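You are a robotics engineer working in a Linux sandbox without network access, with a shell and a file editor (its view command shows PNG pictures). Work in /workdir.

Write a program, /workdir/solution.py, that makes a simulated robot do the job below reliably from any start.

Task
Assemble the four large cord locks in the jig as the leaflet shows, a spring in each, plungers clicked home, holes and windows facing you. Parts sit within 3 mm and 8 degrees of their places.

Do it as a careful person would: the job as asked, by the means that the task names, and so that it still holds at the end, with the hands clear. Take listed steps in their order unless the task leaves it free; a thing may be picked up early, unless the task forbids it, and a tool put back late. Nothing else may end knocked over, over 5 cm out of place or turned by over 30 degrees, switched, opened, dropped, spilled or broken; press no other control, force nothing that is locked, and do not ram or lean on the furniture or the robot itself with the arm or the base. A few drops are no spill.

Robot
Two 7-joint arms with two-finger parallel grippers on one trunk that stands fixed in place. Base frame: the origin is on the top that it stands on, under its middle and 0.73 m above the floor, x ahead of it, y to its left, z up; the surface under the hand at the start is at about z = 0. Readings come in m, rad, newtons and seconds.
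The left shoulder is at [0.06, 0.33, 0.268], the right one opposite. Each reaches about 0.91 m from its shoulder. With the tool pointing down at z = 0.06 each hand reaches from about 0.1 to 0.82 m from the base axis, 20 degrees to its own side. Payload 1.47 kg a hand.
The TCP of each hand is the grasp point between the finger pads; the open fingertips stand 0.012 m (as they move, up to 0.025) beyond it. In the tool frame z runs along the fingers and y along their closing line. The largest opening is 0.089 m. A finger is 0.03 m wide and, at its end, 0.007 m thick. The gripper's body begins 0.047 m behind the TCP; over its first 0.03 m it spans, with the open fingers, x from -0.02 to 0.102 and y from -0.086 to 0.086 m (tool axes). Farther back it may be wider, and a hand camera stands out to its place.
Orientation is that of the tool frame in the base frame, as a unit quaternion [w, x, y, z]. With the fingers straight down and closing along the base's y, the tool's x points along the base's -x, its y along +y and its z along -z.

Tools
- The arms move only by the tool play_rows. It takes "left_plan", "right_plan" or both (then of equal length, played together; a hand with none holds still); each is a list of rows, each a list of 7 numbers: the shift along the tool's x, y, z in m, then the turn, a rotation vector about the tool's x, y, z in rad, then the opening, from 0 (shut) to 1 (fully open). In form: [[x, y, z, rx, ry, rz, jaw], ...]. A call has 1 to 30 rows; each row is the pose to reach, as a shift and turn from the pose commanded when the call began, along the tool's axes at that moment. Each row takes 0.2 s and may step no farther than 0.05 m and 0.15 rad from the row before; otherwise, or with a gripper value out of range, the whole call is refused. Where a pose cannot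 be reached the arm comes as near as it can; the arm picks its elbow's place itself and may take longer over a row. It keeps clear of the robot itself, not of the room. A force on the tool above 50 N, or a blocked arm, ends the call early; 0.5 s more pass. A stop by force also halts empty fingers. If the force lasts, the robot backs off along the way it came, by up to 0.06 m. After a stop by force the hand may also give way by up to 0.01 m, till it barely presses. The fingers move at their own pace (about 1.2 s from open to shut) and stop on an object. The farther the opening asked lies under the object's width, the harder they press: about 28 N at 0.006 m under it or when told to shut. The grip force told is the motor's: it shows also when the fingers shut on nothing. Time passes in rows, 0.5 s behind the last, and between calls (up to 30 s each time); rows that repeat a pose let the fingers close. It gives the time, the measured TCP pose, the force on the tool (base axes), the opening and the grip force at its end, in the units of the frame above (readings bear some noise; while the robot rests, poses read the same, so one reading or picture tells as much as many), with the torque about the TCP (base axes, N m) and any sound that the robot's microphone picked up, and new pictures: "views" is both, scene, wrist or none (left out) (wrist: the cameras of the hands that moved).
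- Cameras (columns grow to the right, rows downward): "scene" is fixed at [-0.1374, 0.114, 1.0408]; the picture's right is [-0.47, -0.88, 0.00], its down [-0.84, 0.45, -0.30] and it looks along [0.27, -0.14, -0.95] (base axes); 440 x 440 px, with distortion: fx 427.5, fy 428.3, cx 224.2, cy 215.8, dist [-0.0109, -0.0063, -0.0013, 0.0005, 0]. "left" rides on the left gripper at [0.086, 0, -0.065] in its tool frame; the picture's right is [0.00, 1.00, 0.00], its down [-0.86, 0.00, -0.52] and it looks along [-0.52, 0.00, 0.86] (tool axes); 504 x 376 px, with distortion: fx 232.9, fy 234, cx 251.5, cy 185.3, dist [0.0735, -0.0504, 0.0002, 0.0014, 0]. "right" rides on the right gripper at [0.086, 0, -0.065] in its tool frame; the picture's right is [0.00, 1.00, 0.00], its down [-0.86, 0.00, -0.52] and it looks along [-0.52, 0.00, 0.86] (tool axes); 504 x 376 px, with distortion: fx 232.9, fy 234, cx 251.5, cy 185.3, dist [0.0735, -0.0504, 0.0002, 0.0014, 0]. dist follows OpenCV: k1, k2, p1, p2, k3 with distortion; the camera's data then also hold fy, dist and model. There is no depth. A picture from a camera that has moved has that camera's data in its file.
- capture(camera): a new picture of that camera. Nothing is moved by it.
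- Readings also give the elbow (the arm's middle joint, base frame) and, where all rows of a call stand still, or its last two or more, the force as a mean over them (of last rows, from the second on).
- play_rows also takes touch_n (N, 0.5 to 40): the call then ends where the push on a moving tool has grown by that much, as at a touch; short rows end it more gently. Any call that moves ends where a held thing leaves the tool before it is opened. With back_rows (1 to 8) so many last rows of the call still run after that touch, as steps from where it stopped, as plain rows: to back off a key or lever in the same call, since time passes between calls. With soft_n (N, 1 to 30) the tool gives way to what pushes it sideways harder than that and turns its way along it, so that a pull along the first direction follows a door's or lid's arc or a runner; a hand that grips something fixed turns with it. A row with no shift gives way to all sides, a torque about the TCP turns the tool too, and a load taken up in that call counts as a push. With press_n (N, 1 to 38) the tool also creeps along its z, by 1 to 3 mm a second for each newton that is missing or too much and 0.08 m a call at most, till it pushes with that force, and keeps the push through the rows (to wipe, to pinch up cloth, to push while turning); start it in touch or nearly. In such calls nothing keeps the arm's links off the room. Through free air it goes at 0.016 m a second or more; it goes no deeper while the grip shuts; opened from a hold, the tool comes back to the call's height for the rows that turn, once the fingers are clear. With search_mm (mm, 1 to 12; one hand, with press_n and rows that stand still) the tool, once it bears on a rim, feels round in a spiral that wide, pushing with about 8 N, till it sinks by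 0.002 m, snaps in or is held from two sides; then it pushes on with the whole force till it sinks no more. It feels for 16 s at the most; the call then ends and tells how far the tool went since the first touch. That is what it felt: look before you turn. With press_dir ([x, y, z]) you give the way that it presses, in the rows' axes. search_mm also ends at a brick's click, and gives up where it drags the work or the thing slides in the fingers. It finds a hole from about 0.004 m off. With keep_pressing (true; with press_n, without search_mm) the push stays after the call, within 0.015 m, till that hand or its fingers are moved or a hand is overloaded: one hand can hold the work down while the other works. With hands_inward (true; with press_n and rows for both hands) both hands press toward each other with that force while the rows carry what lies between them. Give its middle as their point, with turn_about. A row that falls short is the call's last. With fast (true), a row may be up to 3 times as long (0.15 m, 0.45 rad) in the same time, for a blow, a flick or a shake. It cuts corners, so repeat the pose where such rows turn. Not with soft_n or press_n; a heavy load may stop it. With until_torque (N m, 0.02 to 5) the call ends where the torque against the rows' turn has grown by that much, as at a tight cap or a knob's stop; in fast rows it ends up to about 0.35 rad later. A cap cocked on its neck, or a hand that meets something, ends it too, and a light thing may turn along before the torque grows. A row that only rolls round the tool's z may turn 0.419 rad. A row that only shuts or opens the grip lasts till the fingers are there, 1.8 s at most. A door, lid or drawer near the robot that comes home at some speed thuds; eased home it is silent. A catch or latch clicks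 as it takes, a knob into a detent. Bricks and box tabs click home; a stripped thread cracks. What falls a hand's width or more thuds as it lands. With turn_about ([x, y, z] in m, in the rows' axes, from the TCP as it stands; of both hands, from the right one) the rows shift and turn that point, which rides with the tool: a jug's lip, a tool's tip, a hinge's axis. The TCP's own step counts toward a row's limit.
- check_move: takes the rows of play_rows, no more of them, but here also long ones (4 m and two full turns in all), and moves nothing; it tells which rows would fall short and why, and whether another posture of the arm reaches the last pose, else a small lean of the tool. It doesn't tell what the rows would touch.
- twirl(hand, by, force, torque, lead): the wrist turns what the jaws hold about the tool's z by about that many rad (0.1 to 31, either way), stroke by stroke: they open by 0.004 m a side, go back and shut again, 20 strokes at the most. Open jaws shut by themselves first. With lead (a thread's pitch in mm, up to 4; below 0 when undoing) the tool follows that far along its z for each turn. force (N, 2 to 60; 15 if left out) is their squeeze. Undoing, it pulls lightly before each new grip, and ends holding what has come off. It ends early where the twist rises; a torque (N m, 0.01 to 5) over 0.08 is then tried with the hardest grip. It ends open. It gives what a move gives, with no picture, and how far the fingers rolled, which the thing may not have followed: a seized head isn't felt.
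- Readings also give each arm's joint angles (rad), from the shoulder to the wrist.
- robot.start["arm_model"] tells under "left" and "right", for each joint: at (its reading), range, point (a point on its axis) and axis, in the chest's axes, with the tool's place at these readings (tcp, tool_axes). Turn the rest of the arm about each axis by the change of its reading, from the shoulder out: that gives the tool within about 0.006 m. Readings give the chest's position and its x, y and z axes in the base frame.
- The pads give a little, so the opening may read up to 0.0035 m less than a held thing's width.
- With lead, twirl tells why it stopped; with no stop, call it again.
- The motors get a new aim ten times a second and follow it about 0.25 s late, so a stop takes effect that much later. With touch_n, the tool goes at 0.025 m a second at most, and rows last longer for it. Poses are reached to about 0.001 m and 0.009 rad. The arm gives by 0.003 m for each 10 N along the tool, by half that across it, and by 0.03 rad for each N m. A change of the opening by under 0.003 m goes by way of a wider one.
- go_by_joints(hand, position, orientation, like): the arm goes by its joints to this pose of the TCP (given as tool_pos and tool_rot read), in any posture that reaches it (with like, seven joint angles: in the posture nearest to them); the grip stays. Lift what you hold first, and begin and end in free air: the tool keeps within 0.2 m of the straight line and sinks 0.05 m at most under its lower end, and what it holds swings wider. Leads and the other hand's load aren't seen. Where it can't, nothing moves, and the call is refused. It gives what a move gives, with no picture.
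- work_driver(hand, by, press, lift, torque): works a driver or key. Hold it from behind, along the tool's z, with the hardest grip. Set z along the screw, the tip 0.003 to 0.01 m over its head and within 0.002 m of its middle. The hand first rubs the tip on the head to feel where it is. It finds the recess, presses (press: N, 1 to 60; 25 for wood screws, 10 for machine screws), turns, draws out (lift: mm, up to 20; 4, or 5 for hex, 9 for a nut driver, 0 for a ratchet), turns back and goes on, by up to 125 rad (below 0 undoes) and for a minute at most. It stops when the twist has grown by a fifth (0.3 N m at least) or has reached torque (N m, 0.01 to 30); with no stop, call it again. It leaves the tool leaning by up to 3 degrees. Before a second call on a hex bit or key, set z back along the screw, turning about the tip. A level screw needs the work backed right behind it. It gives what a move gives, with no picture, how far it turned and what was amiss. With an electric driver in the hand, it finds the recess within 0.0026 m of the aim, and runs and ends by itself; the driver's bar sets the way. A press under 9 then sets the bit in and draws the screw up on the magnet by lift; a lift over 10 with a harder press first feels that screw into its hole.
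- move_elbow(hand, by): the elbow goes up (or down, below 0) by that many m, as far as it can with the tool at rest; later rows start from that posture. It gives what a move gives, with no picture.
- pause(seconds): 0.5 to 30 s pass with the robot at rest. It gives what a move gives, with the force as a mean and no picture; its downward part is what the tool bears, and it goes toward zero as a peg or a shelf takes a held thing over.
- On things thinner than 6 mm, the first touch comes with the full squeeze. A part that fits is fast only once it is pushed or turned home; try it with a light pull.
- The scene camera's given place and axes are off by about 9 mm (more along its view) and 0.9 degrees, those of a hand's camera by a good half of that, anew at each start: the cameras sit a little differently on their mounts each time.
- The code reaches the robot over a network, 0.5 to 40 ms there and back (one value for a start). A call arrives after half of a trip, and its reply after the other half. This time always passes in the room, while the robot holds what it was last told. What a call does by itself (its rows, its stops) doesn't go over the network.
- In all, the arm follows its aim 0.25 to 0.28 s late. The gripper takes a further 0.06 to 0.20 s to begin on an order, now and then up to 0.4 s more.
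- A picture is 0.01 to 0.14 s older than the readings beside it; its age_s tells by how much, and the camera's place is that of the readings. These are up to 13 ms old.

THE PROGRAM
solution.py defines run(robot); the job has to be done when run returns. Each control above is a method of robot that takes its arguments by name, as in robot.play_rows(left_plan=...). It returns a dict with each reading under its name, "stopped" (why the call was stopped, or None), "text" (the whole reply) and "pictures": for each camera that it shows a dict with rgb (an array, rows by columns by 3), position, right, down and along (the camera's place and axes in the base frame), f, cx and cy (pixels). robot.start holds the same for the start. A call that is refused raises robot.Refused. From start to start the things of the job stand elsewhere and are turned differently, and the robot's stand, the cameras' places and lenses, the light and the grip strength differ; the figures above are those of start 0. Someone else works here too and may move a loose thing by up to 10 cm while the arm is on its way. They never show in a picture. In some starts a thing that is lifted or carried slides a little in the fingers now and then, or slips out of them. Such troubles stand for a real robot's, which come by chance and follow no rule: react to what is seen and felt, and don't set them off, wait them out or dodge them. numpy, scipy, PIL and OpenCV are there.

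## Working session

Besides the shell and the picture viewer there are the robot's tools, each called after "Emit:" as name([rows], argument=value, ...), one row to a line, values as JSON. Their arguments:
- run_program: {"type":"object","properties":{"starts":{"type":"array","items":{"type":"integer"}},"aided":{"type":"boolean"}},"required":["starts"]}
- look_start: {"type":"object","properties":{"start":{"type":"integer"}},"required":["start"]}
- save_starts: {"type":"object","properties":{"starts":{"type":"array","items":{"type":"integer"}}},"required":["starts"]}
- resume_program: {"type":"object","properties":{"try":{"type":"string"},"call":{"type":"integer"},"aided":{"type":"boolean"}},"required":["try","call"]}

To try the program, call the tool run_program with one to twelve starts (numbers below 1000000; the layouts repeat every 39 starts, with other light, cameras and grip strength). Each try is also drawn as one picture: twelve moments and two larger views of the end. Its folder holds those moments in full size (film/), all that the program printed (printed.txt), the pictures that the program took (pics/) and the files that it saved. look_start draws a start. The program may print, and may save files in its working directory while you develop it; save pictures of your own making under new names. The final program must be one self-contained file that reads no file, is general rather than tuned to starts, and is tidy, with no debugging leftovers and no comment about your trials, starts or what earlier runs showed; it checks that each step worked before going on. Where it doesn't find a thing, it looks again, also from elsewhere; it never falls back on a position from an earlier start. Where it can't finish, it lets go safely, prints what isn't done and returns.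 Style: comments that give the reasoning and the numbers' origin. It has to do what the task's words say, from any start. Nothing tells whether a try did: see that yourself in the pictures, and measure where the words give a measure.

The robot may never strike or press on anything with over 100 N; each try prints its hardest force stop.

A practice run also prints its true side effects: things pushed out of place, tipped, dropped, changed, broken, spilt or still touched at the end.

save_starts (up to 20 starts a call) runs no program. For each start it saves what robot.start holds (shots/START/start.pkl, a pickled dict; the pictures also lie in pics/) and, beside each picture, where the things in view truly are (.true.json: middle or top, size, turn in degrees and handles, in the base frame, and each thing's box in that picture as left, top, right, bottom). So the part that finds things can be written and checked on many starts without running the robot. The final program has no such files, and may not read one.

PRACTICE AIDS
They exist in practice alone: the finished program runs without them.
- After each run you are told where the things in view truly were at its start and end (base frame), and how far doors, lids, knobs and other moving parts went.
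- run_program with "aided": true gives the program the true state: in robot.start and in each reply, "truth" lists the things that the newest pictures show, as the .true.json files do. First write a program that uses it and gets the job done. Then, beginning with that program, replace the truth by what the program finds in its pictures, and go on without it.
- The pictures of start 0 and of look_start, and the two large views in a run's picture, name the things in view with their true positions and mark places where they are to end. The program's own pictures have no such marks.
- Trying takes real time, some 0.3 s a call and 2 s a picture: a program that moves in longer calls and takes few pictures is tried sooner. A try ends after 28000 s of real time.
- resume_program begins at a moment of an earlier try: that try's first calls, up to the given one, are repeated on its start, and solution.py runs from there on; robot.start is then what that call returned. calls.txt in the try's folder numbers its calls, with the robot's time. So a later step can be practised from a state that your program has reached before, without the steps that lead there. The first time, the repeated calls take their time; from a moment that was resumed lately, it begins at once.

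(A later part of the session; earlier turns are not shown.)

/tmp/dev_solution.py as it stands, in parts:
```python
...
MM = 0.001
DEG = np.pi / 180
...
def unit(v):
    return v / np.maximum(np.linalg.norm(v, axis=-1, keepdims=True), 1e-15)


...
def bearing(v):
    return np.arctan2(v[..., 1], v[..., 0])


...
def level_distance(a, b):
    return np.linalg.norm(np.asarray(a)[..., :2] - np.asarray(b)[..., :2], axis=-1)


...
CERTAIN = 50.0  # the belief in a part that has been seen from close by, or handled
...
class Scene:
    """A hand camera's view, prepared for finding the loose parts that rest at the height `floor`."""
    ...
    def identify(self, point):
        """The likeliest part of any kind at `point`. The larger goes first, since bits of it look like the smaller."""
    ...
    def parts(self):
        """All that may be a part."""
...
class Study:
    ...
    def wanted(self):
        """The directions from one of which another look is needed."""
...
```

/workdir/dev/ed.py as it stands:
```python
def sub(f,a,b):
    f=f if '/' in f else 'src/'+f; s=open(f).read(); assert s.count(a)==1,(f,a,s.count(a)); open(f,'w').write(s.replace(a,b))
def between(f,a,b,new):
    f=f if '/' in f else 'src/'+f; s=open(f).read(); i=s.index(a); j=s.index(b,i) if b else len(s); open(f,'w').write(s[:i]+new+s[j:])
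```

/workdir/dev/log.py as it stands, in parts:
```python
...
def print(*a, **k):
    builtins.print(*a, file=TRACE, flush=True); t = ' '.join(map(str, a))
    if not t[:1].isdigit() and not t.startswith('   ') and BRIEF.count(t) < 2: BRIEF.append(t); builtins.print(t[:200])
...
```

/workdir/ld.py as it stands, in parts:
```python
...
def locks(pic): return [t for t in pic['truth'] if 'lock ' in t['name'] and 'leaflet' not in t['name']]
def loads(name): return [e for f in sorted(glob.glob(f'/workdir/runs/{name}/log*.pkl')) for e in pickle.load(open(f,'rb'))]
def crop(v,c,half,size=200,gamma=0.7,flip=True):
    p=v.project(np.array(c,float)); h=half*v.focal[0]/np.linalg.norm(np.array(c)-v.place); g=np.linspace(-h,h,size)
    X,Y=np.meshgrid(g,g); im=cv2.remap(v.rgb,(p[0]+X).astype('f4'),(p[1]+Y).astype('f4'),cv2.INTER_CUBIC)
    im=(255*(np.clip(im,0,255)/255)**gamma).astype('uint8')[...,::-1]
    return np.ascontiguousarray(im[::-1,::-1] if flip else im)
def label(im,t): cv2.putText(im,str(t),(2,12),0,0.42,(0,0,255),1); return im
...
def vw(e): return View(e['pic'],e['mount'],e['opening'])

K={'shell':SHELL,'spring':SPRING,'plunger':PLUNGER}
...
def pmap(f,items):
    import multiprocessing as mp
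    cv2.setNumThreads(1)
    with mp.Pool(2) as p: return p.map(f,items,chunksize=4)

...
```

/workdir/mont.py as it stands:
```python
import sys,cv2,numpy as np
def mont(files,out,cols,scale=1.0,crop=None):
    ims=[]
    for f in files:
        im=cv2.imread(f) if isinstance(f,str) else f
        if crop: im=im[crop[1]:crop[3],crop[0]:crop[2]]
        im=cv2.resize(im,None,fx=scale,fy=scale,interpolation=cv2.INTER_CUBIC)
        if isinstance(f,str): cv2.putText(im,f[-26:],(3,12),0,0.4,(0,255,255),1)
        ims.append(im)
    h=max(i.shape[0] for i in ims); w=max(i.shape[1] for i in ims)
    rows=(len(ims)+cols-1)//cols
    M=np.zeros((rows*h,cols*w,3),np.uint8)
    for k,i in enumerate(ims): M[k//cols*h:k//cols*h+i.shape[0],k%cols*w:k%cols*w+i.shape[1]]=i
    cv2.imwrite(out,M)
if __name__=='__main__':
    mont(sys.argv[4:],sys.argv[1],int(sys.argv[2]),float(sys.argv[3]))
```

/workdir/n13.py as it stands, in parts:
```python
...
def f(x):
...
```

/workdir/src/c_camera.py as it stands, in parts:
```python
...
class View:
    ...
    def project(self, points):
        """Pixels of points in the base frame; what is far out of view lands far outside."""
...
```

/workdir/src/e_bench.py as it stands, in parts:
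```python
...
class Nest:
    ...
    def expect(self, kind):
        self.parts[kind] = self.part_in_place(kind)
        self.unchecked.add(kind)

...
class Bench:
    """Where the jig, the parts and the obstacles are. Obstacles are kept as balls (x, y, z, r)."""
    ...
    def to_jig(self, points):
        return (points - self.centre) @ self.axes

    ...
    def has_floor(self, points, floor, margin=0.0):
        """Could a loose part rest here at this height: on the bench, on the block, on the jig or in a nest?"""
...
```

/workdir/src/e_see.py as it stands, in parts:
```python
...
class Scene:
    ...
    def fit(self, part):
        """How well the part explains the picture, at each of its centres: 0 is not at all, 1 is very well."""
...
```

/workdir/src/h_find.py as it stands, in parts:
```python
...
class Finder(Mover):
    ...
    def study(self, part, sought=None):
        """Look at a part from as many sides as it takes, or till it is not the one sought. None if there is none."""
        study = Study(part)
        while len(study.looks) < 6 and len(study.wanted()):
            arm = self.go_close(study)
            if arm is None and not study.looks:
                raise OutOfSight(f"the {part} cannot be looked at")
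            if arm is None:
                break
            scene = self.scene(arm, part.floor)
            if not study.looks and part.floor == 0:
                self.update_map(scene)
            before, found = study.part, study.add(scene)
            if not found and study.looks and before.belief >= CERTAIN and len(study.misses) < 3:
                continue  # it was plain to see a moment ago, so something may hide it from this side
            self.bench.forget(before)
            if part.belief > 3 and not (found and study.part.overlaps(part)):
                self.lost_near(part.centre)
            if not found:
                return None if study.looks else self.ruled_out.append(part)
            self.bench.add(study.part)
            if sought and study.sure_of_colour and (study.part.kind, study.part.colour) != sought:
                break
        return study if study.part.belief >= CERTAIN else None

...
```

```bash
cd /workdir; cat src/e_study.py src/e_see.py
```

```text
def resting_axes(kind):
    """The ways in which a part can come to rest, upright first. A shell can also lean on its rim or lie on a hole."""
    if kind is not SHELL:
        return [UP, *heading(np.arange(18) * 10 * DEG)]
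    return [UP, -UP] + [np.sin(tilt * DEG) * way + np.cos(tilt * DEG) * UP
                        for tilt in (35, 100) for way in heading(np.arange(12) * 30 * DEG)]


class Look:
    """One picture of a part, with the part's best place in it for each way that it might rest."""

    def __init__(self, scene, seen, weight):
        self.scene, self.seen = scene, seen
        self.weight = weight / (1 + np.exp(-seen.belief))
        self.direction = bearing(seen.centre - scene.view.place)
        ways = [replace(Part.resting(seen.kind, axis, seen.floor), tone=seen.tone) for axis in resting_axes(seen.kind)]
        fits, self.options = zip(*(scene.slide([way], seen.centre, 4 * MM) for way in ways))
        self.fits = np.array(fits) + [scene.mouth_fit(option) for option in self.options]
        self.fits[0] += 0.05  # parts are set out upright


class Study:
    """Close looks at one part from several sides, and what they say together."""

    # A plunger's window is seen best from a little aside: head-on, reflections inside it mislead. Light from one
    # side shifts the fitted outline, which turns the window one way at one end and the other way at the other.
    WINDOW_VIEWS = np.array([33, -33, 213, 147]) * DEG

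    def __init__(self, part):
        self.part, self.looks = part, []
        self.misses = []  # the directions of the looks that did not show it
        self.hole_score = self.end_score = 0.0

    @property
    def directions(self):
        return np.array([look.direction for look in self.looks])

    @property
    def sure_of_colour(self):
        return self.part.kind is SPRING or abs(self.part.tone) > 0.15

    @property
    def suffices(self):
        """Is the part known well enough to be put in? In a tight place, two views of a window will do."""
        return self.sure_of_colour and len(self.wanted()) <= 2 * (self.part.kind is PLUNGER)

    def add(self, scene, weight=1.0):
        """Take in another picture. False if it does not show the part about where it should be."""
        seen = scene.identify(self.part.centre)
        # After one look, standing and lying along the line of sight may be in doubt, and with them the place.
        if len(self.looks) == 1 and level_distance(self.looks[0].seen.centre, self.part.centre) > 4 * MM:
            seen = max(seen, scene.identify(self.looks[0].seen.centre), key=lambda part: part.belief)
        if self.looks and seen.kind is not self.part.kind:
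            same = scene.best(self.part.kind, self.part.centre, 8 * MM)
            if seen.belief > max(same.belief + sum(look.seen.belief for look in self.looks), 3):
                self.looks = []  # it had been taken for the wrong kind
            else:
                seen = same
        if seen.belief < -3:
            self.misses.append(bearing(self.part.centre - scene.view.place))
            return False
        self.looks.append(Look(scene, seen, weight))
        way = np.argmax(sum(min(look.weight, 1) * look.fits for look in self.looks))
        sightings = [(look.scene, look.scene.refined(look.options[way])) for look in self.looks]
        # Across the line of sight a picture is about three times as exact as along it.
        weights = [look.weight * (np.eye(3) - 0.9 * np.outer(sight, sight)) for look, sight in zip(self.looks, heading(self.directions))]
        centre = np.linalg.solve(sum(weights), sum(w @ part.centre for w, (_, part) in zip(weights, sightings)))
        clearest = max(self.looks, key=lambda look: look.seen.belief)
        belief = sum(look.seen.belief + 2 for look in self.looks) - 2  # each has the odds against any one spot, about 7 to 1
        self.part = replace(clearest.options[way], centre=centre, belief=CERTAIN if belief >= 3 else belief,
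                            tone=sum(look.seen.tone for look in self.looks))
        if seen.kind is not SPRING and self.part.upright:
            self.part.hole, self.hole_score = self.find_hole(sightings)
        if seen.kind is PLUNGER:
            self.tell_ends(sightings)
        return True

    @staticmethod
    def find_hole(sightings):
        yaws = np.arange(180) * DEG
        scores = np.array([scene.hole_fits(part, heading(yaws)) for scene, part in sightings])
        power = 3 if sightings[0][1].kind is SHELL else 2  # one plain sight of it outweighs several faint ones
        total = np.linalg.norm(np.maximum(scores, 0), power, axis=0)
        best = np.argmax(total)
        offsets = wrap(yaws - yaws[best], np.pi)
        crest = np.maximum(total - 0.8 * total[best], 1e-9) * (np.abs(offsets) < 12 * DEG)
        return heading(yaws[best] + crest @ offsets / crest.sum()), total[best]

    def tell_ends(self, sightings):
        """Turn the plunger end for end if its ends say so. On one that stands, the window's height has a say too."""
        self.end_score = sum(scene.end_evidence(part) for scene, part in sightings)
        if self.part.upright:
            _, inverted = self.find_hole([(scene, replace(part, axis=-UP)) for scene, part in sightings])
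            self.end_score += 3 * (self.hole_score - inverted) + 0.3
        if self.end_score < 0:
            self.part = replace(self.part, axis=-self.part.axis, hole=None)

    def wanted(self):
        """The directions from one of which another look is needed."""
        part, taken, both_ways = self.part, self.directions, np.array([0, np.pi])

        def lacking(directions, leeway, period):
            return directions[(np.abs(wrap(directions[:, None] - taken, period)) > leeway).all(1)]

        if not self.looks and (part.hole is None or not part.upright):
            return np.arange(24) * 15 * DEG
        if self.looks and (part.belief < CERTAIN or not self.sure_of_colour):
            return taken[-1] + np.pi / 2 + both_ways
        if part.kind is PLUNGER and part.upright:
            return lacking(bearing(part.hole) + self.WINDOW_VIEWS, 17 * DEG, 2 * np.pi)
        if part.kind is SHELL and part.upright:
            if self.hole_score > 0.58:  # shading and highlights give up to 0.45
                return np.zeros(0)
            return both_ways + (bearing(part.hole) if self.hole_score > 0.42 or not self.looks else taken[-1] + 70 * DEG)
        if part.kind is PLUNGER and part.lying and abs(self.end_score) < 0.5:
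            return bearing(part.axis) + both_ways
        return lacking(taken[0] + np.pi / 2 + both_ways, 45 * DEG, np.pi)


# ---------------------------------------------------------------- seeing parts

def neighbours(image, scale, step):
    """The image as it is one `step` (m, to the right and down) away; `scale` gives the pixels to a metre."""
    rows, columns = np.indices(scale.shape, np.float32)
    return cv2.remap(image, columns + float(step[0]) * scale, rows + float(step[1]) * scale, cv2.INTER_NEAREST,
                     borderMode=cv2.BORDER_REPLICATE)


def oddness(view, scale):
    """How much each pixel differs from those 3 to 9 mm away, in the direction where it differs least.

    Plain ground, soft shadows and straight edges all go on unchanged in some direction; small things do not.
    """
    sharp, soft = (cv2.GaussianBlur(view.logs, (0, 0), blur) for blur in (0.6, 0.9))
    leeway = cv2.morphologyEx(soft, cv2.MORPH_GRADIENT, np.ones((3, 3))) / 4  # for pixels right on an edge
    ground, thirds = np.dstack([soft, leeway.mean(-1)]), np.full(3, 1 / 3, np.float32)
    least = np.inf
    for way in heading(np.arange(16) * np.pi / 8):
        others = [neighbours(ground, scale, far * way) for far in (3 * MM, 6 * MM, 9 * MM)]
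        differences = (np.abs(sharp - other[..., :3]) @ thirds - other[..., 3] for other in others)
        least = np.minimum(least, sum(np.maximum(difference, 0) for difference in differences) / 3)
    return np.sqrt(cv2.GaussianBlur(least, (0, 0), 0.8))


def tone(body, ground):
    """About 0.35 for beige and -0.35 for black, from the log colours of a part and of the ground round it.

    Beige is warmer and lighter, but a glossy black part takes on some of the warmth of wood under it.
    """
    red, green, blue = np.median(body[body[:, 1] >= np.median(body[:, 1])], axis=0)
    warmth, light = np.percentile([ground[:, 0] - ground[:, 2], ground[:, 1]], 25, axis=1)
    return red - blue + 0.41 * green - 0.22 * warmth - 0.18 * light - 1.13


class Scene:
    """A hand camera's view, prepared for finding the loose parts that rest at the height `floor`."""

    RANGE = 0.3  # farther off, a spring is under 6 pixels wide

    def __init__(self, view, bench, floor=0.0):
        self.view, self.bench, self.floor = view, bench, floor
        drop = -view.rays(np.dstack(np.indices((view.height, view.width))[::-1]))[..., 2]
        self.scale = (view.focal[0] * np.maximum(drop, 0.05) / (view.place[2] - floor - 7 * MM)).astype(np.float32)
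        self.odd = oddness(view, self.scale)
        sharp, soft = (cv2.GaussianBlur(view.logs.mean(-1), (0, 0), blur) for blur in (0.5, 1.5))
        self.grain = cv2.GaussianBlur(np.abs(sharp - soft), (0, 0), 0.8) + 0.002
        corners = np.maximum(cv2.cornerMinEigenVal(sharp, 3), 0) ** 0.25
        self.busy = corners / (cv2.dilate(cv2.GaussianBlur(corners, (0, 0), 1.5), np.ones((21, 21))) + 0.05)
        # `clear` is 0 where the fingers or the top of the jig would hide a loose part.
        clear, slices = np.ones_like(self.odd), np.linspace(-0.5, 0.5, 9)  # slices, as the lens bends long edges
        solids = [view.from_tool(grid(*box.T)) for box in hand_boxes(view.opening)[:FINGER_BOXES]]
        if floor == 0:
            solids += [bench.from_jig(grid([-0.5, 0.5], pair, [1]) * JIG_SIZE) for pair in zip(slices, slices[1:])]
        for corners in solids:
            if ((corners - view.place) @ view.axes[:, 2] > 0.01).all():
                cv2.fillConvexPoly(clear, cv2.convexHull(view.project(corners).round().astype(np.int32)), 0)
        self.clear = cv2.erode(clear, np.ones((3, 3)), borderValue=0)

    def pixel_size(self, point):
        return np.linalg.norm(point - self.view.place, axis=-1).mean() / self.view.focal[0]

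    def ring(self, part, grown):
        return self.view.project(part.silhouette(self.view.place, grown).mean(-2))

    def mean(self, values, pixels, least=1e-3):
        """The mean over the pixels that are not hidden, of which there should be the share `least`."""
        shown = self.view.read(pixels, self.clear)
        return (values * shown).mean(-1) / np.maximum(shown.mean(-1), least)

    def trace(self, outline):
        """As the view's, but what a nest hides below its rim is put outside the picture."""
        pixels, normals = self.view.trace(outline)
        return np.where((outline[..., 0, 2:] < JIG_TOP) & (self.floor == NEST_FLOOR), -1, pixels), normals

    def support(self, outline, blur=1.4):
        pixels, normals = self.trace(outline)
        return self.mean(self.view.support(pixels, normals, blur), pixels, 0.55 if self.floor == NEST_FLOOR else 0.7)

    def mouth_fit(self, part):
        """How much better than by chance the picture draws a shell's mouth; 0 if that is turned away."""
        facing = part.kind is SHELL and part.axis @ unit(self.view.place - part.centre) > 0.2
        return self.support(part.mouth()) - 0.25 if facing else 0.0

    def fit(self, part):
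        """How well the part explains the picture, at each of its centres: 0 is not at all, 1 is very well."""
        edges = self.support(part.silhouette(self.view.place))
        if part.kind is not SPRING:
            return edges

        def level(grown, least):
            pixels = self.ring(part, grown)
            return self.mean(self.view.read(pixels, self.busy), pixels, least)

        # A spring has no clean edge: it is mainly a busy patch on plain ground.
        inside = 0.7 * level(-0.7 * MM, 0.7) + 0.3 * level(-2.3 * MM, 0.7)
        return edges + 2 * (inside - level(0.7 * MM + 2 * self.pixel_size(part.centre), 1e-3))

    def sweep(self, part, through, reach, step):
        """The three places near the line of sight through a point where the part fits best: (fit, part) of each."""
        camera = self.view.place
        sight = unit(through - camera)
        side, span = unit(np.cross(sight, UP) + 1e-9), np.arange(-reach, reach + step / 2, step)
        rays = through - camera + grid(span, span) @ [side, np.cross(sight, side)]
        centres = camera + rays * (part.centre[2] - camera[2]) / np.minimum(rays[:, 2:], -1e-6)
        scores = self.fit(replace(part, centre=centres))
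        return [(scores[i], replace(part, centre=centres[i])) for i in np.argsort(-scores)[:3]]

    def slide(self, options, through, reach):
        """The best of these parts by a coarse sweep, then fine ones: (fit, part)."""
        coarse = 2.4 * self.pixel_size(through)  # an edge is about twice that wide
        rough = sorted((found for option in options for found in self.sweep(option, through, reach, coarse)),
                       key=lambda found: -found[0])
        return max((self.sweep(part, part.centre, 0.7 * coarse, 0.23 * coarse)[0] for _, part in rough[:3]),
                   key=lambda found: found[0])

    def rate(self, part, fit):
        """Give the part its colour and its belief. The weights are logistic fits to labelled pictures."""
        view = self.view
        inner = np.concatenate([self.ring(part, -share * part.kind.radius) for share in (0.2, 0.4, 0.6)])
        outer = self.ring(part, 5 * MM)
        inner, outer = (pixels[view.read(pixels, self.clear) > 0.5] for pixels in (inner, outer))
        if min(len(inner) / 3, len(outer)) < 10 or not self.bench.has_floor(part.centre, self.floor, part.kind.radius - 3 * MM):
            return replace(part, belief=-np.inf)
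        body, ground = view.read(inner, view.logs), view.read(outer, view.logs)
        red, green, blue = np.median(body, axis=0)
        odd = np.percentile(view.read(inner, self.odd), 25)
        off_hue = abs(red - green - 0.55 * (green - blue))  # grey, beige and wood all lie on this line
        prior = -6 * (self.bench.beyond_area(part.centre) > 0) - 2 * (self.floor == BLOCK_TOP)  # its holes look like springs
        if part.kind is not SPRING:
            edges = 25 * self.support(part.silhouette(view.place), 0.7) + 3 * max(self.mouth_fit(part), 0)
            return replace(part, tone=tone(body, ground), belief=prior + edges + 47 * odd - 12 * off_hue - 17)
        # Steel wire is finely striped, a little bluer than any ground, and makes it about 30 % darker.
        stripes = np.log(np.percentile(view.read(inner, self.grain), 30) / np.percentile(view.read(outer, self.grain), 70))
        redder = np.clip(red - green - np.percentile(ground[:, 0] - ground[:, 1], 20), -0.08, 0.08)
        shade = 55 * redder + 13 * abs(green - np.median(ground[:, 1]) + 0.3) + 5 * off_hue
        return replace(part, belief=prior + 5.4 * fit + 1.7 * stripes - shade + 27 * odd - 9.7)

    def best(self, kind, point, reach):
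        """The likeliest part of this kind near `point`, standing or lying."""
        fit, part = self.slide([Part.resting(kind, UP, self.floor)], point, reach)
        if kind is not SHELL:
            lying = [Part.resting(kind, axis, self.floor) for axis in heading(np.arange(0, 180, 22.5) * DEG)]
            other_fit, other = self.slide(lying, point, min(reach, 7 * MM))
            if other_fit > fit + 0.1:  # one that lies along the line of sight looks much like one that stands
                fit, part = other_fit, other
        return self.rate(part, fit)

    def identify(self, point):
        """The likeliest part of any kind at `point`. The larger goes first, since bits of it look like the smaller."""
        if self.floor == NEST_FLOOR:
            return self.best(SHELL, point, 5 * MM)
        tried = []
        for kind, enough in ((SHELL, 0.5), (PLUNGER, 4), (SPRING, 4)):  # no smaller part scores so much as this kind
            tried.append(self.best(kind, point, 0.8 * kind.radius + 4 * MM))
            if tried[-1].belief > enough and self.covers(tried[-1], point, 0):
                return tried[-1]
        return max(tried, key=lambda part: part.belief - 6 * (not self.covers(part, point, 0)) - 2 * (part.kind is SPRING))

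    def refined(self, part):
        """The part with its outline fitted to a fraction of a pixel."""
        if part.kind is SPRING:
            return part
        with_bore = self.mouth_fit(part) > 0.1

        def moved(x):
            return replace(part, centre=part.centre + [*x[:2], 0], axis=turn(x[2] * UP) @ part.axis)

        def outline(x):
            return np.concatenate([moved(x).silhouette(self.view.place)] + ([moved(x).mouth()] if with_bore else []))

        shown = self.view.read(self.trace(outline(np.zeros(3)))[0], self.clear) > 0.5
        return moved(fit_outlines(lambda x: [(self.view, *self.view.trace(outline(x)[shown]))],
                                  np.zeros(3), [2 * MM, 2 * MM, 15 * DEG], (2, 1.5, 1.5)))

    def hole_fits(self, part, holes):
        """How well the picture draws the hole or window at the near end of each of these directions."""
        holes = holes * np.sign(holes @ (self.view.place - part.centre) + 1e-9)[:, None]
        edges, outward = part.hole_edges(holes)
        # A window's far edge counts little, as it runs together with the plunger's outline.
        fading, blurs = (0.3, (0.7, 1.4)) if part.kind is SHELL else (0.7, (0.7, 1.0))
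        facing = np.clip(outward @ unit(self.view.place - part.centre) / fading, 0, 1)
        pixels, normals = self.view.trace(edges)
        return self.mean(facing * sum(self.view.support(pixels, normals, blur) for blur in blurs) / 2, pixels, 0.7)

    def end_evidence(self, plunger):
        """Above 0 if the plunger is the way round that it is said to be, as the end in sight tells.

        The cap is smooth, the foot has a socket. The limits lie between the shading's slopes (a mm)
        that pictures of either end show; a black cap that faces up mirrors the lamps.
        """
        sight = unit(self.view.place - plunger.centre)
        facing = plunger.axis @ sight
        if abs(facing) < 0.4:
            return 0.0
        side = unit(np.cross(plunger.axis, sight) + 1e-9)
        disc = grid(*[np.arange(-5, 5.1, 0.5) * MM] * 2)
        disc = disc[np.linalg.norm(disc, axis=1) < 5.3 * MM] @ [side, np.cross(plunger.axis, side)]
        disc += plunger.centre + 9 * MM * np.sign(facing) * plunger.axis
        one, other = (self.view.read(self.view.project(disc + way * side), self.view.logs).mean(-1) for way in (-MM / 4, MM / 4))
        limit = 0.13 if plunger.colour == "black" and not plunger.lying else 0.065
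        return facing * np.log(limit / (2 * np.median(np.abs(one - other)) + 1e-3))

    def within_range(self, points):
        sight = points - self.view.place
        return ((np.linalg.norm(sight, axis=-1) < self.RANGE) & (unit(sight)[..., 2] < -0.3)
                & ~self.bench.hides(self.view.place, points))

    def shows(self, part, share=0.85):
        """Would this part be in sight, with so much of its outline?"""
        return self.within_range(part.centre) and self.view.read(self.ring(part, 0), self.clear).mean() > share

    def covers(self, part, point, margin=4 * MM):
        """Does this point fall on the part in the picture?"""
        sight = unit(point - self.view.place)
        return (np.linalg.norm(np.cross(part.balls()[:, :3] - point, sight), axis=1) < part.kind.radius + margin).any()

    def candidates(self):
        """Points over the floor, at a part's height, where something stands out; the plainest first."""
        view, near = self.view, np.clip(np.log2(self.scale / 900) / 1.5, 0, 1)
        odd = sum(share * cv2.GaussianBlur(self.odd * self.clear, (0, 0), blur) for share, blur in ((1 - near, 2), (near, 6)))
        ridge = np.max([neighbours(odd, self.scale, 12 * MM * way) + neighbours(odd, self.scale, -12 * MM * way)
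                        for way in heading(np.arange(12) * np.pi / 12)], axis=0) / 2
        rays = view.rays(peaks((odd - ridge) * self.clear, 11, 0.05)[:, ::-1])
        points = view.place + rays * (self.floor + 7 * MM - view.place[2]) / np.minimum(rays[:, 2:], -1e-6)
        return points[self.within_range(points) & self.bench.has_floor(points, self.floor)]

    def parts(self):
        """All that may be a part."""
        found = []
        for point in self.candidates()[:30]:
            if not any(part.belief > 0 and self.covers(part, point) for part in found):
                found.append(self.identify(point))
        found.sort(key=lambda part: -part.kind.radius * 1e4 * (part.belief > 0.5) - part.belief)
        kept = []
        for part in found:
            if part.belief > -4 and not any(self.covers(other, part.centre) for other in kept):
                kept.append(part)
        # One that is half hidden is worth a closer look, but no more than that.
        return [part if self.shows(part) else replace(part, belief=min(part.belief, 0)) for part in kept if self.shows(part, 0.55)]
```

```bash
cd /workdir; cat > n15.py <<'E'
# crops of all pictures of a run that have a point in view
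from ld import *
run=sys.argv[1]; c=np.array([float(x) for x in sys.argv[2:5]]); a,b=int(sys.argv[5]),int(sys.argv[6]); half=float(sys.argv[7]) if len(sys.argv)>7 else 0.03
ims=[]
for e in loads(run):
    if a<=e['n']<=b and e['cam']!='scene' and e['mount'] is not None:
        v=vw(e); p=v.project(c)
        if np.linalg.norm(c-v.place)<0.3 and (c-v.place)@v.axes[:,2]>0 and 0<p[0]<504 and 0<p[1]<376:
            s=c-v.place; bb=Bench(*e['jig']); sc=Scene(v,bb); q=sc.identify(c)
            ims.append(label(crop(v,c,half,220),f"{e['n']} d{bearing(s)/DEG:.0f} e{np.arcsin(-unit(s)[2])/DEG:.0f} {np.linalg.norm(s)*1000:.0f} {q.kind.name[:2]}{q.belief:.1f}"))
ims=ims[:24]
while len(ims)%6: ims.append(ims[0]*0)
cv2.imwrite('v/a.png',np.vstack([np.hstack(ims[i:i+6]) for i in range(0,len(ims),6)]))
E
python n15.py 034_start193 0.232 -0.003 0.007 90 135; grep -n "^9[5-9] \|^10[0-9] " -A2 runs/034_start193/trace.txt | cut -c1-200 | head -60
```

```text
122:95 [517+1.7] do/attempt/take_turn/put_spring/let_go/set_jaw t218 l 1 [276.3 144.5  76.2] [180.    0.1] o 0.0143 g 0.0 F [-0.7, 0.7, -0.3] 
123:96 [519+3.8] do/attempt/take_turn/put_spring/let_go/lift t220 l 6 [277.3 144.4  80.8] [180.    0.1] o 0.0143 g 0.1 F [-0.1, -0.3, 0.6] 
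124:98 [523+7.4] do/attempt/take_turn/check_spring/inspect t224 l 20 [203.8 109.2  58. ] [-150.1  -12.2] o 0.0143 g 0.0 F [0.2, -0.1, 0.5] 
125-     #29 shell [0.266, 0.146, 0.026] y-90 t0; spring [0.266, 0.145, 0.024] y-11 t0; plunger [0.192, 0.11, 0.01] y-56 t0 
126-      spring 1 upright [0]
127:99 [530+1.2] do/attempt/take_turn/fetch/find/study/go_close/raise_elbow move_elbow  [[-0.0182, 0.3473, 0.5567], [0.0311, -0.3585, 0.5613]] t: 225.7 left_tool_pos: [0.2038, 0.1092, 0.0581] left_too
128:101 [532+8.6] do/attempt/take_turn/fetch/find/study/go_close t231 l 23 [226.6 -34.5  55.3] [-100.     0.1] o 0.037 g 0.0 F [0.1, -0.9, 0.5] 
129-     #30 spring [0.232, -0.003, 0.007] y22 t0 
130-       update_map blpl13 bepl-3 blpl8 bepl10 stsp13 stsp-4 stsp-1 stsp-4 stsp9 stsp7
--
132:103 [545+7.2] do/attempt/take_turn/fetch/find/study/go_close t238 l 25 [228.9 -16.8  83.8] [107.5  14.2] o 0.037 g 0.2 F [-0.5, -0.5, -0.4] 
133:104 [553+7.9] do/attempt/take_turn/fetch/find/study/go_close t243 l 25 [241.4  -3.4  59.8] [-10.5  25.1] o 0.037 g 0.1 F [-0.5, 0.0, 0.7] 
134-     #31 spring [0.232, -0.003, 0.007] y22 t0 
135-       add NOT SEEN
136:106 [563+8.6] do/attempt/take_turn/fetch/find/study/go_close t250 l 28 [218.9  -7.5  60.3] [19.8 24.9] o 0.037 g 0.1 F [-0.8, -0.2, -0.2] 
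137-     #32 spring [0.232, -0.003, 0.007] y22 t0 
138-       add NOT SEEN
139:108 [574+6.0] do/attempt/take_turn/fetch/find/study/go_close t254 l 16 [190.3  34.4  83.5] [-4.5 -0. ] o 0.037 g 0.2 F [-0.8, -0.1, 0.0] 
140:109 [580+5.3] do/attempt/take_turn/fetch/find/study/go_close t258 l 15 [191.9  30.9  55.7] [-40.   -0.1] o 0.037 g 0.1 F [0.7, -0.6, -0.1] 
141-     #33 spring [0.232, -0.003, 0.007] y22 t0 
142-       add NOT SEEN
```

View /workdir/v/a.png

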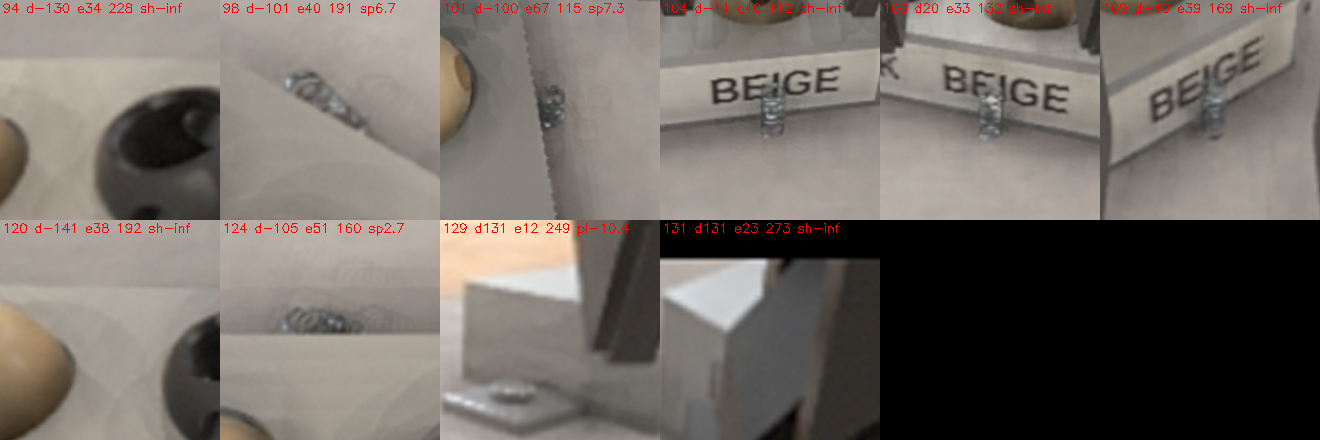

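```bash
cd /workdir; mkdir -p old/c9; cp src/*.py old/c9/; python - <<'E'
import sys; sys.path.insert(0,'dev')
from ed import *
sub('e_see.py','''        scores = self.fit(replace(part, centre=centres))
''','''        scores = self.fit(replace(part, centre=centres)) - ~self.has_room_for(replace(part, centre=centres))
''')
sub('e_see.py','''    def sweep(self, part, through, reach, step):''','''    def has_room_for(self, part):
        return self.bench.has_floor(part.centre, self.floor, part.kind.radius - 3 * MM)

    def sweep(self, part, through, reach, step):''')
sub('e_see.py','''< 10 or not self.bench.has_floor(part.centre, self.floor, part.kind.radius - 3 * MM):''','''< 10 or not self.has_room_for(part):''')
sub('h_find.py','''        while len(study.looks) < 6 and len(study.wanted()):''','''        while len(study.looks) < 6 and len(study.misses) < 3 and len(study.wanted()):''')
sub('h_find.py''',''' and before.belief >= CERTAIN and len(study.misses) < 3:''',''' and before.belief >= CERTAIN:''')
E
python n15.py 034_start193 0.232 -0.003 0.007 100 110; cp v/a.png v/b.png; python n15.py 034_start154 0.232 -0.003 0.007 148 166;  python -c "
import cv2,numpy as np
cv2.imwrite('v/a.png',np.vstack([cv2.imread('v/b.png'),cv2.imread('v/a.png')]))"; ls n*.py; head -30 n7.py
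```

```text
n1.py
n10.py
n11.py
n12.py
n13.py
n14.py
n15.py
n2.py
n3.py
n4.py
n5.py
n6.py
n7.py
n8.py
n9.py
# crops: RUN:index:x:y:z:half ...
from ld import *
ims=[]; cache={}
for a in sys.argv[1:]:
    r,i,x,y,z,h=a.split(':')
    if r not in cache: cache[r]={j:e for _,j,e in ents(r)}
    for j in i.split(','): ims.append(label(crop(vw(cache[r][int(j)]),[float(x),float(y),float(z)],float(h),240),r[-3:]+' #'+j))
while len(ims)%5: ims.append(0*ims[0])
cv2.imwrite('v/a.png',np.vstack([np.hstack(ims[i:i+5]) for i in range(0,len(ims),5)]))
```

View /workdir/v/a.png

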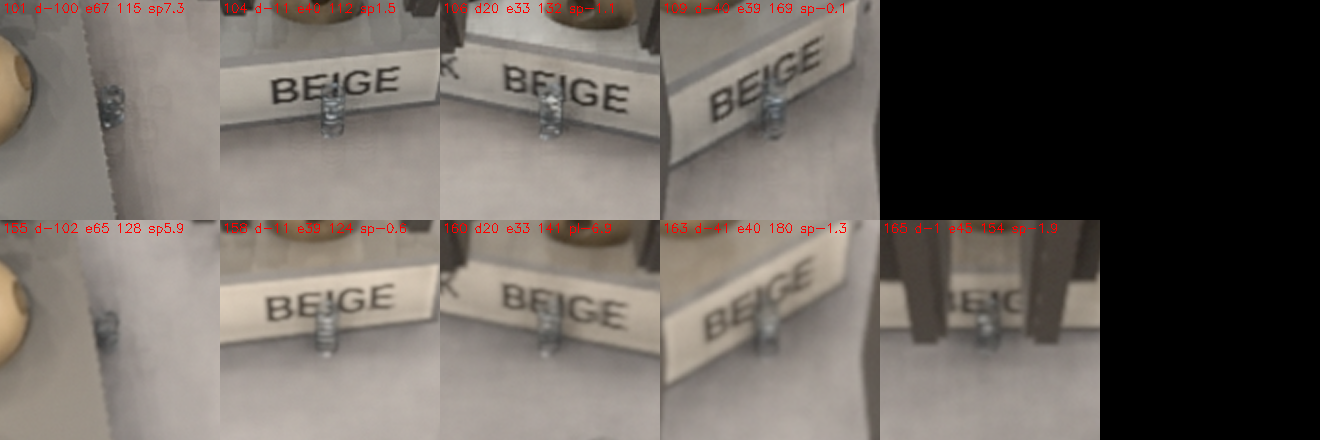

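```bash
cd /workdir; cat > n16.py <<'E'
# phantoms at the jig's front wall
from ld import *
def work(r):
    o=[]; L=loads(r); n=0; hit=0
    for i,e in enumerate(L):
        if e['cam']=='scene' or e['mount'] is None or i<4: continue
        v=vw(e); b=Bench(*L[-1]['jig']); c=b.to_jig(v.place)
        if not (c[0]<-0.06 and np.linalg.norm(c)<0.25 and (b.centre-v.place)@v.axes[:,2]>0.05): continue
        n+=1
        if n>12: break
        for k,nest in zip(e['nests'],b.nests):
            for kind in k: nest.expect(K[kind])
        for p in Scene(v,b).parts():
            l=b.to_jig(p.centre)
            if -0.045<l[0]<-0.02 and abs(l[1])<0.115 and not any(level_distance(t['centre'],p.centre)<0.012 for t in locks(e['pic'])): o.append(f"{p.kind.name[:2]}{p.belief:.1f}#{i}")
    return f"{r} n{n} {' '.join(o)}"
if __name__=='__main__': print('\n'.join(pmap(work,[f.split('/')[1] for f in sorted(glob.glob('runs/034_*'))])))
E
time python n16.py
```

```text
034_start154 n13 sp-2.9#52
034_start169 n2 
034_start171 n10 
034_start172 n3 
034_start177 n4 pl-3.6#108
034_start178 n13 sp-2.1#10 sp-3.8#42
034_start182 n6 
034_start189 n9 sp-2.8#11
034_start191 n2 
034_start193 n13 
034_start210 n13 sp-3.5#182
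034_start228 n6 
real	1m24.018s
user	1m56.404s
sys	0m5.635s
```

```bash
cd /workdir; python ev.py 034_start210 | cut -c1-1500
```

```text
P X X c blsh(177.7,402.6)b13.9 sl*15 blsh(177.4,402.5)b14.4 59:GRIP(l186,406,29,-152,25 o 0.0266 g 11.7) 64:DOWN(l334,554,29,-152,25)
 c blsh(87.3,412.7)b12.9 X blsh(87.3,411.4)b11.6 73:GRIP(l90,422,30,-101,33 o 0.0267 g 14.5) 79:DOWN(l143,581,30,-81,33)
 c blsh(325.5,550.5)b13.2 c blsh(325.3,551.4)b12.7 blsh(326.6,551.)b13.4 88:GRIP(l326,550,32,-151,-0 o 0.0269 g 11.0) 93:DO(l265,444,50,-180,0)
 c blsh(264.2,444.3)b14.2 c blsh(263.4,444.9)b12.6 c besh(204.9,317.9)b8.1 P besh(205.8,315.1)b9.9 107:GRIP(r205,316,32,161,0 o 0.0275 g 13.7) 113:DOWN(r344,251,31,140,0)
 P P c besh(343.1,252.6)b8.5 besh(344.3,251.9)b8.0 123:GRIP(l342,253,32,129,0 o 0.0267 g 11.2) 129:DO(l269,394,50,0,-0)
 c besh(264.8,395.2)b10.9 c besh(265.,394.7)b6.3 c blsh(144.2,571.4)b15.5 blsh(144.4,571.4)b16.5 142:GRIP(l145,573,32,-110,6 o 0.0267 g 10.3) 148:DO(l267,345,52,-180,6)
 c blsh(264.7,345.7)b13.0 c blsh(264.,346.5)b10.8 c NO c stsp(205.9,456.2)b8.0 c blpl(314.9,328.2)b8.1 c bepl(180.4,256.9)b9.9 c blpl(354.6,508.2)b9.8 c c stsp(226.6,406.)b7.2 c stsp(199.1,149.1)b9.5 c stsp(228.2,80.4)b7.6 c bepl(281.,151.2)b8.0 c blpl(288.8,252.9)b-2.6 c NO*3 c blpl(248.6,250.5)b-1.3T c NO c bepl(359.5,297.8)b-1.5T c NO sl sl c besh(417.2,658.4)b11.3 c besh(416.8,657.8)b11.1 besh(417.3,657.3)b11.3 201:GRIP(l419,659,32,-128,6 o 0.0267 g 10.5) 208:DO(l268,294,50,-180,6)
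 c besh(263.3,295.5)b9.4 c stsp(226.7,405.6)b6.6 c stsp(226.6,406.4)b1.6 c c stsp(226.8,406.4)b3.6 sl*34 298:GRIP(l222,406,36,180,15 o 0.0068 g 8.2) 302:Setback: the steel spring slipped out of the fingers.
 sl*11 c stsp(206.5,455.5)b7.9 c stsp(206.4,455.9)b10.1 stsp(206.4,455.9)b7.8 334:GRIP(l208,457,32,-150,6 o 0.0071 g 6.5) 338:DO(l267,444,76,-180,6)
 347:The spring in shell 1 leans; rocking the shell.
 c blsh(265.6,443.6)b9.6 c c blsh(263.5,442.4)b13.4 c blsh(263.1,444.8)b10.8 blsh(265.3,444.)b11.9 360:GRIP(l265,444,49,118,0 o 0.0273 g 13.6) 361:Setback: the black shell slipped out of the fingers.
 sl*16 c NO 400:Setback: there is no shell in nest 1.
 c blsh(241.1,435.8)b4.9T c c blsh(244.2,433.)b8.2T sl*15 blsh(241.2,430.)b11.6T 443:Setback: the black shell is not where it was.
 sl*17 P X X sr sr X sr X sr sr P c blpl(316.3,329.2)b11.5 c blpl(355.4,507.)b9.4 c stsp(349.9,534.6)b3.5T c bepl(181.9,257.8)b13.7 c stsp(200.4,405.2)b8.8T c bepl(280.9,153.8)b10.2 c stsp(199.5,149.8)b6.5 c stsp(228.5,80.8)b6.2 c c NO c NO c bepl(280.9,151.)b8.8 c blsh(284.6,343.8)b1.1T c NO c NO c c NO c c NO c NO c c NO c c NO*3 c c NO c bepl(365.7,297.9)b-0.2T sl*33 X sl X sl X sl*3 X sl*5 X sl sl P X X sr*3 X*3 sr X*3 sr X*3 sr X*3 sr X X P P c blpl(316.5,325.6)b8.3 c blpl(354.5,505.3)b12.2 c c stsp(229.3,80.8)b8.6 c stsp(199.4,149.5)b8.9 c bepl(279.8,152.3)b12.2 c bepl(179.9,256.5)b8.8 c stsp(201.1,405.3)b9.3T c stsp(350.9,537.)b4.0T c c blpl(286.5,252.4)b-2.3T c NO c NO c c NO*4 c bepl(355.2,298.1)b-2.7T c NO sl*18 sl
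```

```bash
cd /workdir; awk '/^[0-9]+ /{n=$1} n>=356 && n<=445' runs/034_start210/trace.txt | grep -v "update_map\|raise_elbow" | cut -c1-250 | sed 's/do\/attempt\///' | grep -v "look_somewhere_new\|^ *#[0-9]* *$" | head -60; python n15.py 034_start210 0.255 0.44 0.03 355 450 0.04
```

```text
356 [1781+9.4] take_turn/check_spring/rock/study_shell/study/go_close t865 l 24 [233.2 451.   72.9] [167.4  38.1] o 0.0575 g 0.0 F [-0.2, 0.6, 0.3] 
     #118 shell [0.265, 0.443, 0.026] y-90 t0; spring [0.265, 0.445, 0.025] y-70 t30 
       add seen black shell [263.1 444.8  26. ] b10.8 -> black shell [264.5 444.   26. ] b50.0 y88.6 hs0.68 es0.00
358 [1793+8.9] take_turn/check_spring/rock/pick/grip/hover t870 l 19 [263.9 443.1  79.6] [118.7   0.1] o 0.0355 g 0.0 F [0.2, -0.1, 0.6] 
     #119 shell [0.265, 0.443, 0.026] y-90 t0; spring [0.265, 0.445, 0.025] y-70 t30 
       add seen black shell [265.3 444.   26. ] b11.9 -> black shell [265.1 444.2  26. ] b50.0 y88.6 hs0.75 es0.00
359 [1803+3.8] take_turn/check_spring/rock/pick/grip/feel_for/straight t873 l 7 [265.2 444.2  49.1] [118.7   0.1] o 0.0355 g 0.2 F [0.0, 0.5, -0.2] 
360 [1807+4.2] take_turn/check_spring/rock/pick/grip/set_jaw t874 l 1 [265.1 444.2  49.2] [118.5   0.1] o 0.0273 g 13.6 F [0.0, 0.6, -0.2] 
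361 [1811+4.3] take_turn/check_spring/rock/pick/lift t876 l 7 [264.6 444.   92.9] [118.5   0.1] o 0.0227 g 0.2 F [-0.7, 0.5, 0.1] {'stopped': 'stopped in row 7 (left hand): the held thing left the tool; the commanded pose is now the '}
Setback: the black shell slipped out of the fingers.
     #121 shell [0.264, 0.295, 0.026] y-88 t0 
     #122 shell [0.264, 0.295, 0.026] y-88 t0 
     #123 shell [0.264, 0.295, 0.026] y-88 t0 
     #124 shell [0.264, 0.295, 0.026] y-88 t0 
     #125 shell [0.264, 0.295, 0.026] y-88 t0 
     #127 shell [0.264, 0.295, 0.026] y-88 t0 
     #129 shell [0.264, 0.295, 0.026] y-88 t0 
     #131 shell [0.264, 0.295, 0.026] y-88 t0 
     #132 shell [0.264, 0.295, 0.026] y-88 t0 
     #133 spring [0.201, 0.405, 0.003] y-55 t90; shell [0.264, 0.295, 0.026] y-88 t0 
400 [1972+13.0] take_turn/check_shell/study_shell/study/go_close t966 l 25 [240.8 464.9  73.1] [140.   37.9] o 0.058 g 0.1 F [0.8, 0.3, 0.0] 
       add NOT SEEN
Setback: there is no shell in nest 1.
401 [1985+2.0] recover/lift t968 l 6 [246.4 460.5  82.5] [140.   37.9] o 0.058 g 0.0 F [-0.1, -1.0, 0.3] 
403 [1987+5.4] take_turn/fetch/find/study/go_close t971 l 14 [226.3 459.9  81.9] [120.1  37.9] o 0.058 g 0.1 F [-0.5, 0.8, 0.9] 
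     #135 shell [0.244, 0.431, 0.038] y-45 t112 
       add seen black shell [241.1 435.8  35. ] b4.9 -> black shell [243.3 432.2  38. ] b50.0 axis[-0.85 -0.49 -0.17] hs0.00 es0.00
405 [1994+5.0] take_turn/fetch/find/study/go_close t976 l 17 [264.8 468.6  81.4] [102.5  -0. ] o 0.058 g 0.1 F [-0.6, -0.3, 0.2] 
406 [1999+6.6] take_turn/fetch/find/study/go_close t980 l 17 [263.6 456.3  76.7] [52.1  0.2] o 0.058 g 0.0 F [0.3, -0.7, -0.2] 
     #136 shell [0.244, 0.431, 0.038] y-45 t112 
       add seen black shell [244.2 433.   35. ] b8.2 -> black shell [243.6 432.2  38. ] b50.0 axis[0.57 0.   0.82] hs0.00 es0.00
     #137 shell [0.244, 0.431, 0.038] y-45 t112 
     #138 shell [0.244, 0.431, 0.038] y-45 t112 
     #139 shell [0.244, 0.431, 0.038] y-45 t112 
     #140 shell [0.244, 0.431, 0.038] y-45 t112 
     #141 shell [0.244, 0.431, 0.038] y-45 t112 
     #142 shell [0.244, 0.431, 0.038] y-45 t112 
     #143 shell [0.244, 0.431, 0.038] y-45 t112 
     #144 shell [0.244, 0.431, 0.038] y-45 t112 
     #145 shell [0.244, 0.431, 0.038] y-45 t112 
     #146 shell [0.244, 0.431, 0.038] y-45 t112 
     #147 shell [0.244, 0.431, 0.038] y-45 t112 
     #148 shell [0.244, 0.431, 0.038] y-45 t112 
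     #149 shell [0.244, 0.431, 0.038] y-45 t112 
     #150 shell [0.244, 0.431, 0.038] y-45 t112 
     #151 shell [0.244, 0.431, 0.038] y-45 t112 
443 [2158+4.7] take_turn/fetch/move_into_open/pick/grip/hover t1060 l 9 [248.2 434.4  81.6] [-140.    7.] o 0.0357 g 0.0 F [0.7, -0.4, -0.7] 
     #152 shell [0.244, 0.431, 0.038] y-45 t112 
       add seen black shell [241.2 430.   35. ] b11.6 -> black shell [243.  431.7  35. ] b50.0 axis[-0. -0. -1.] hs0.00 es0.00
Setback: the black shell is not where it was.
```

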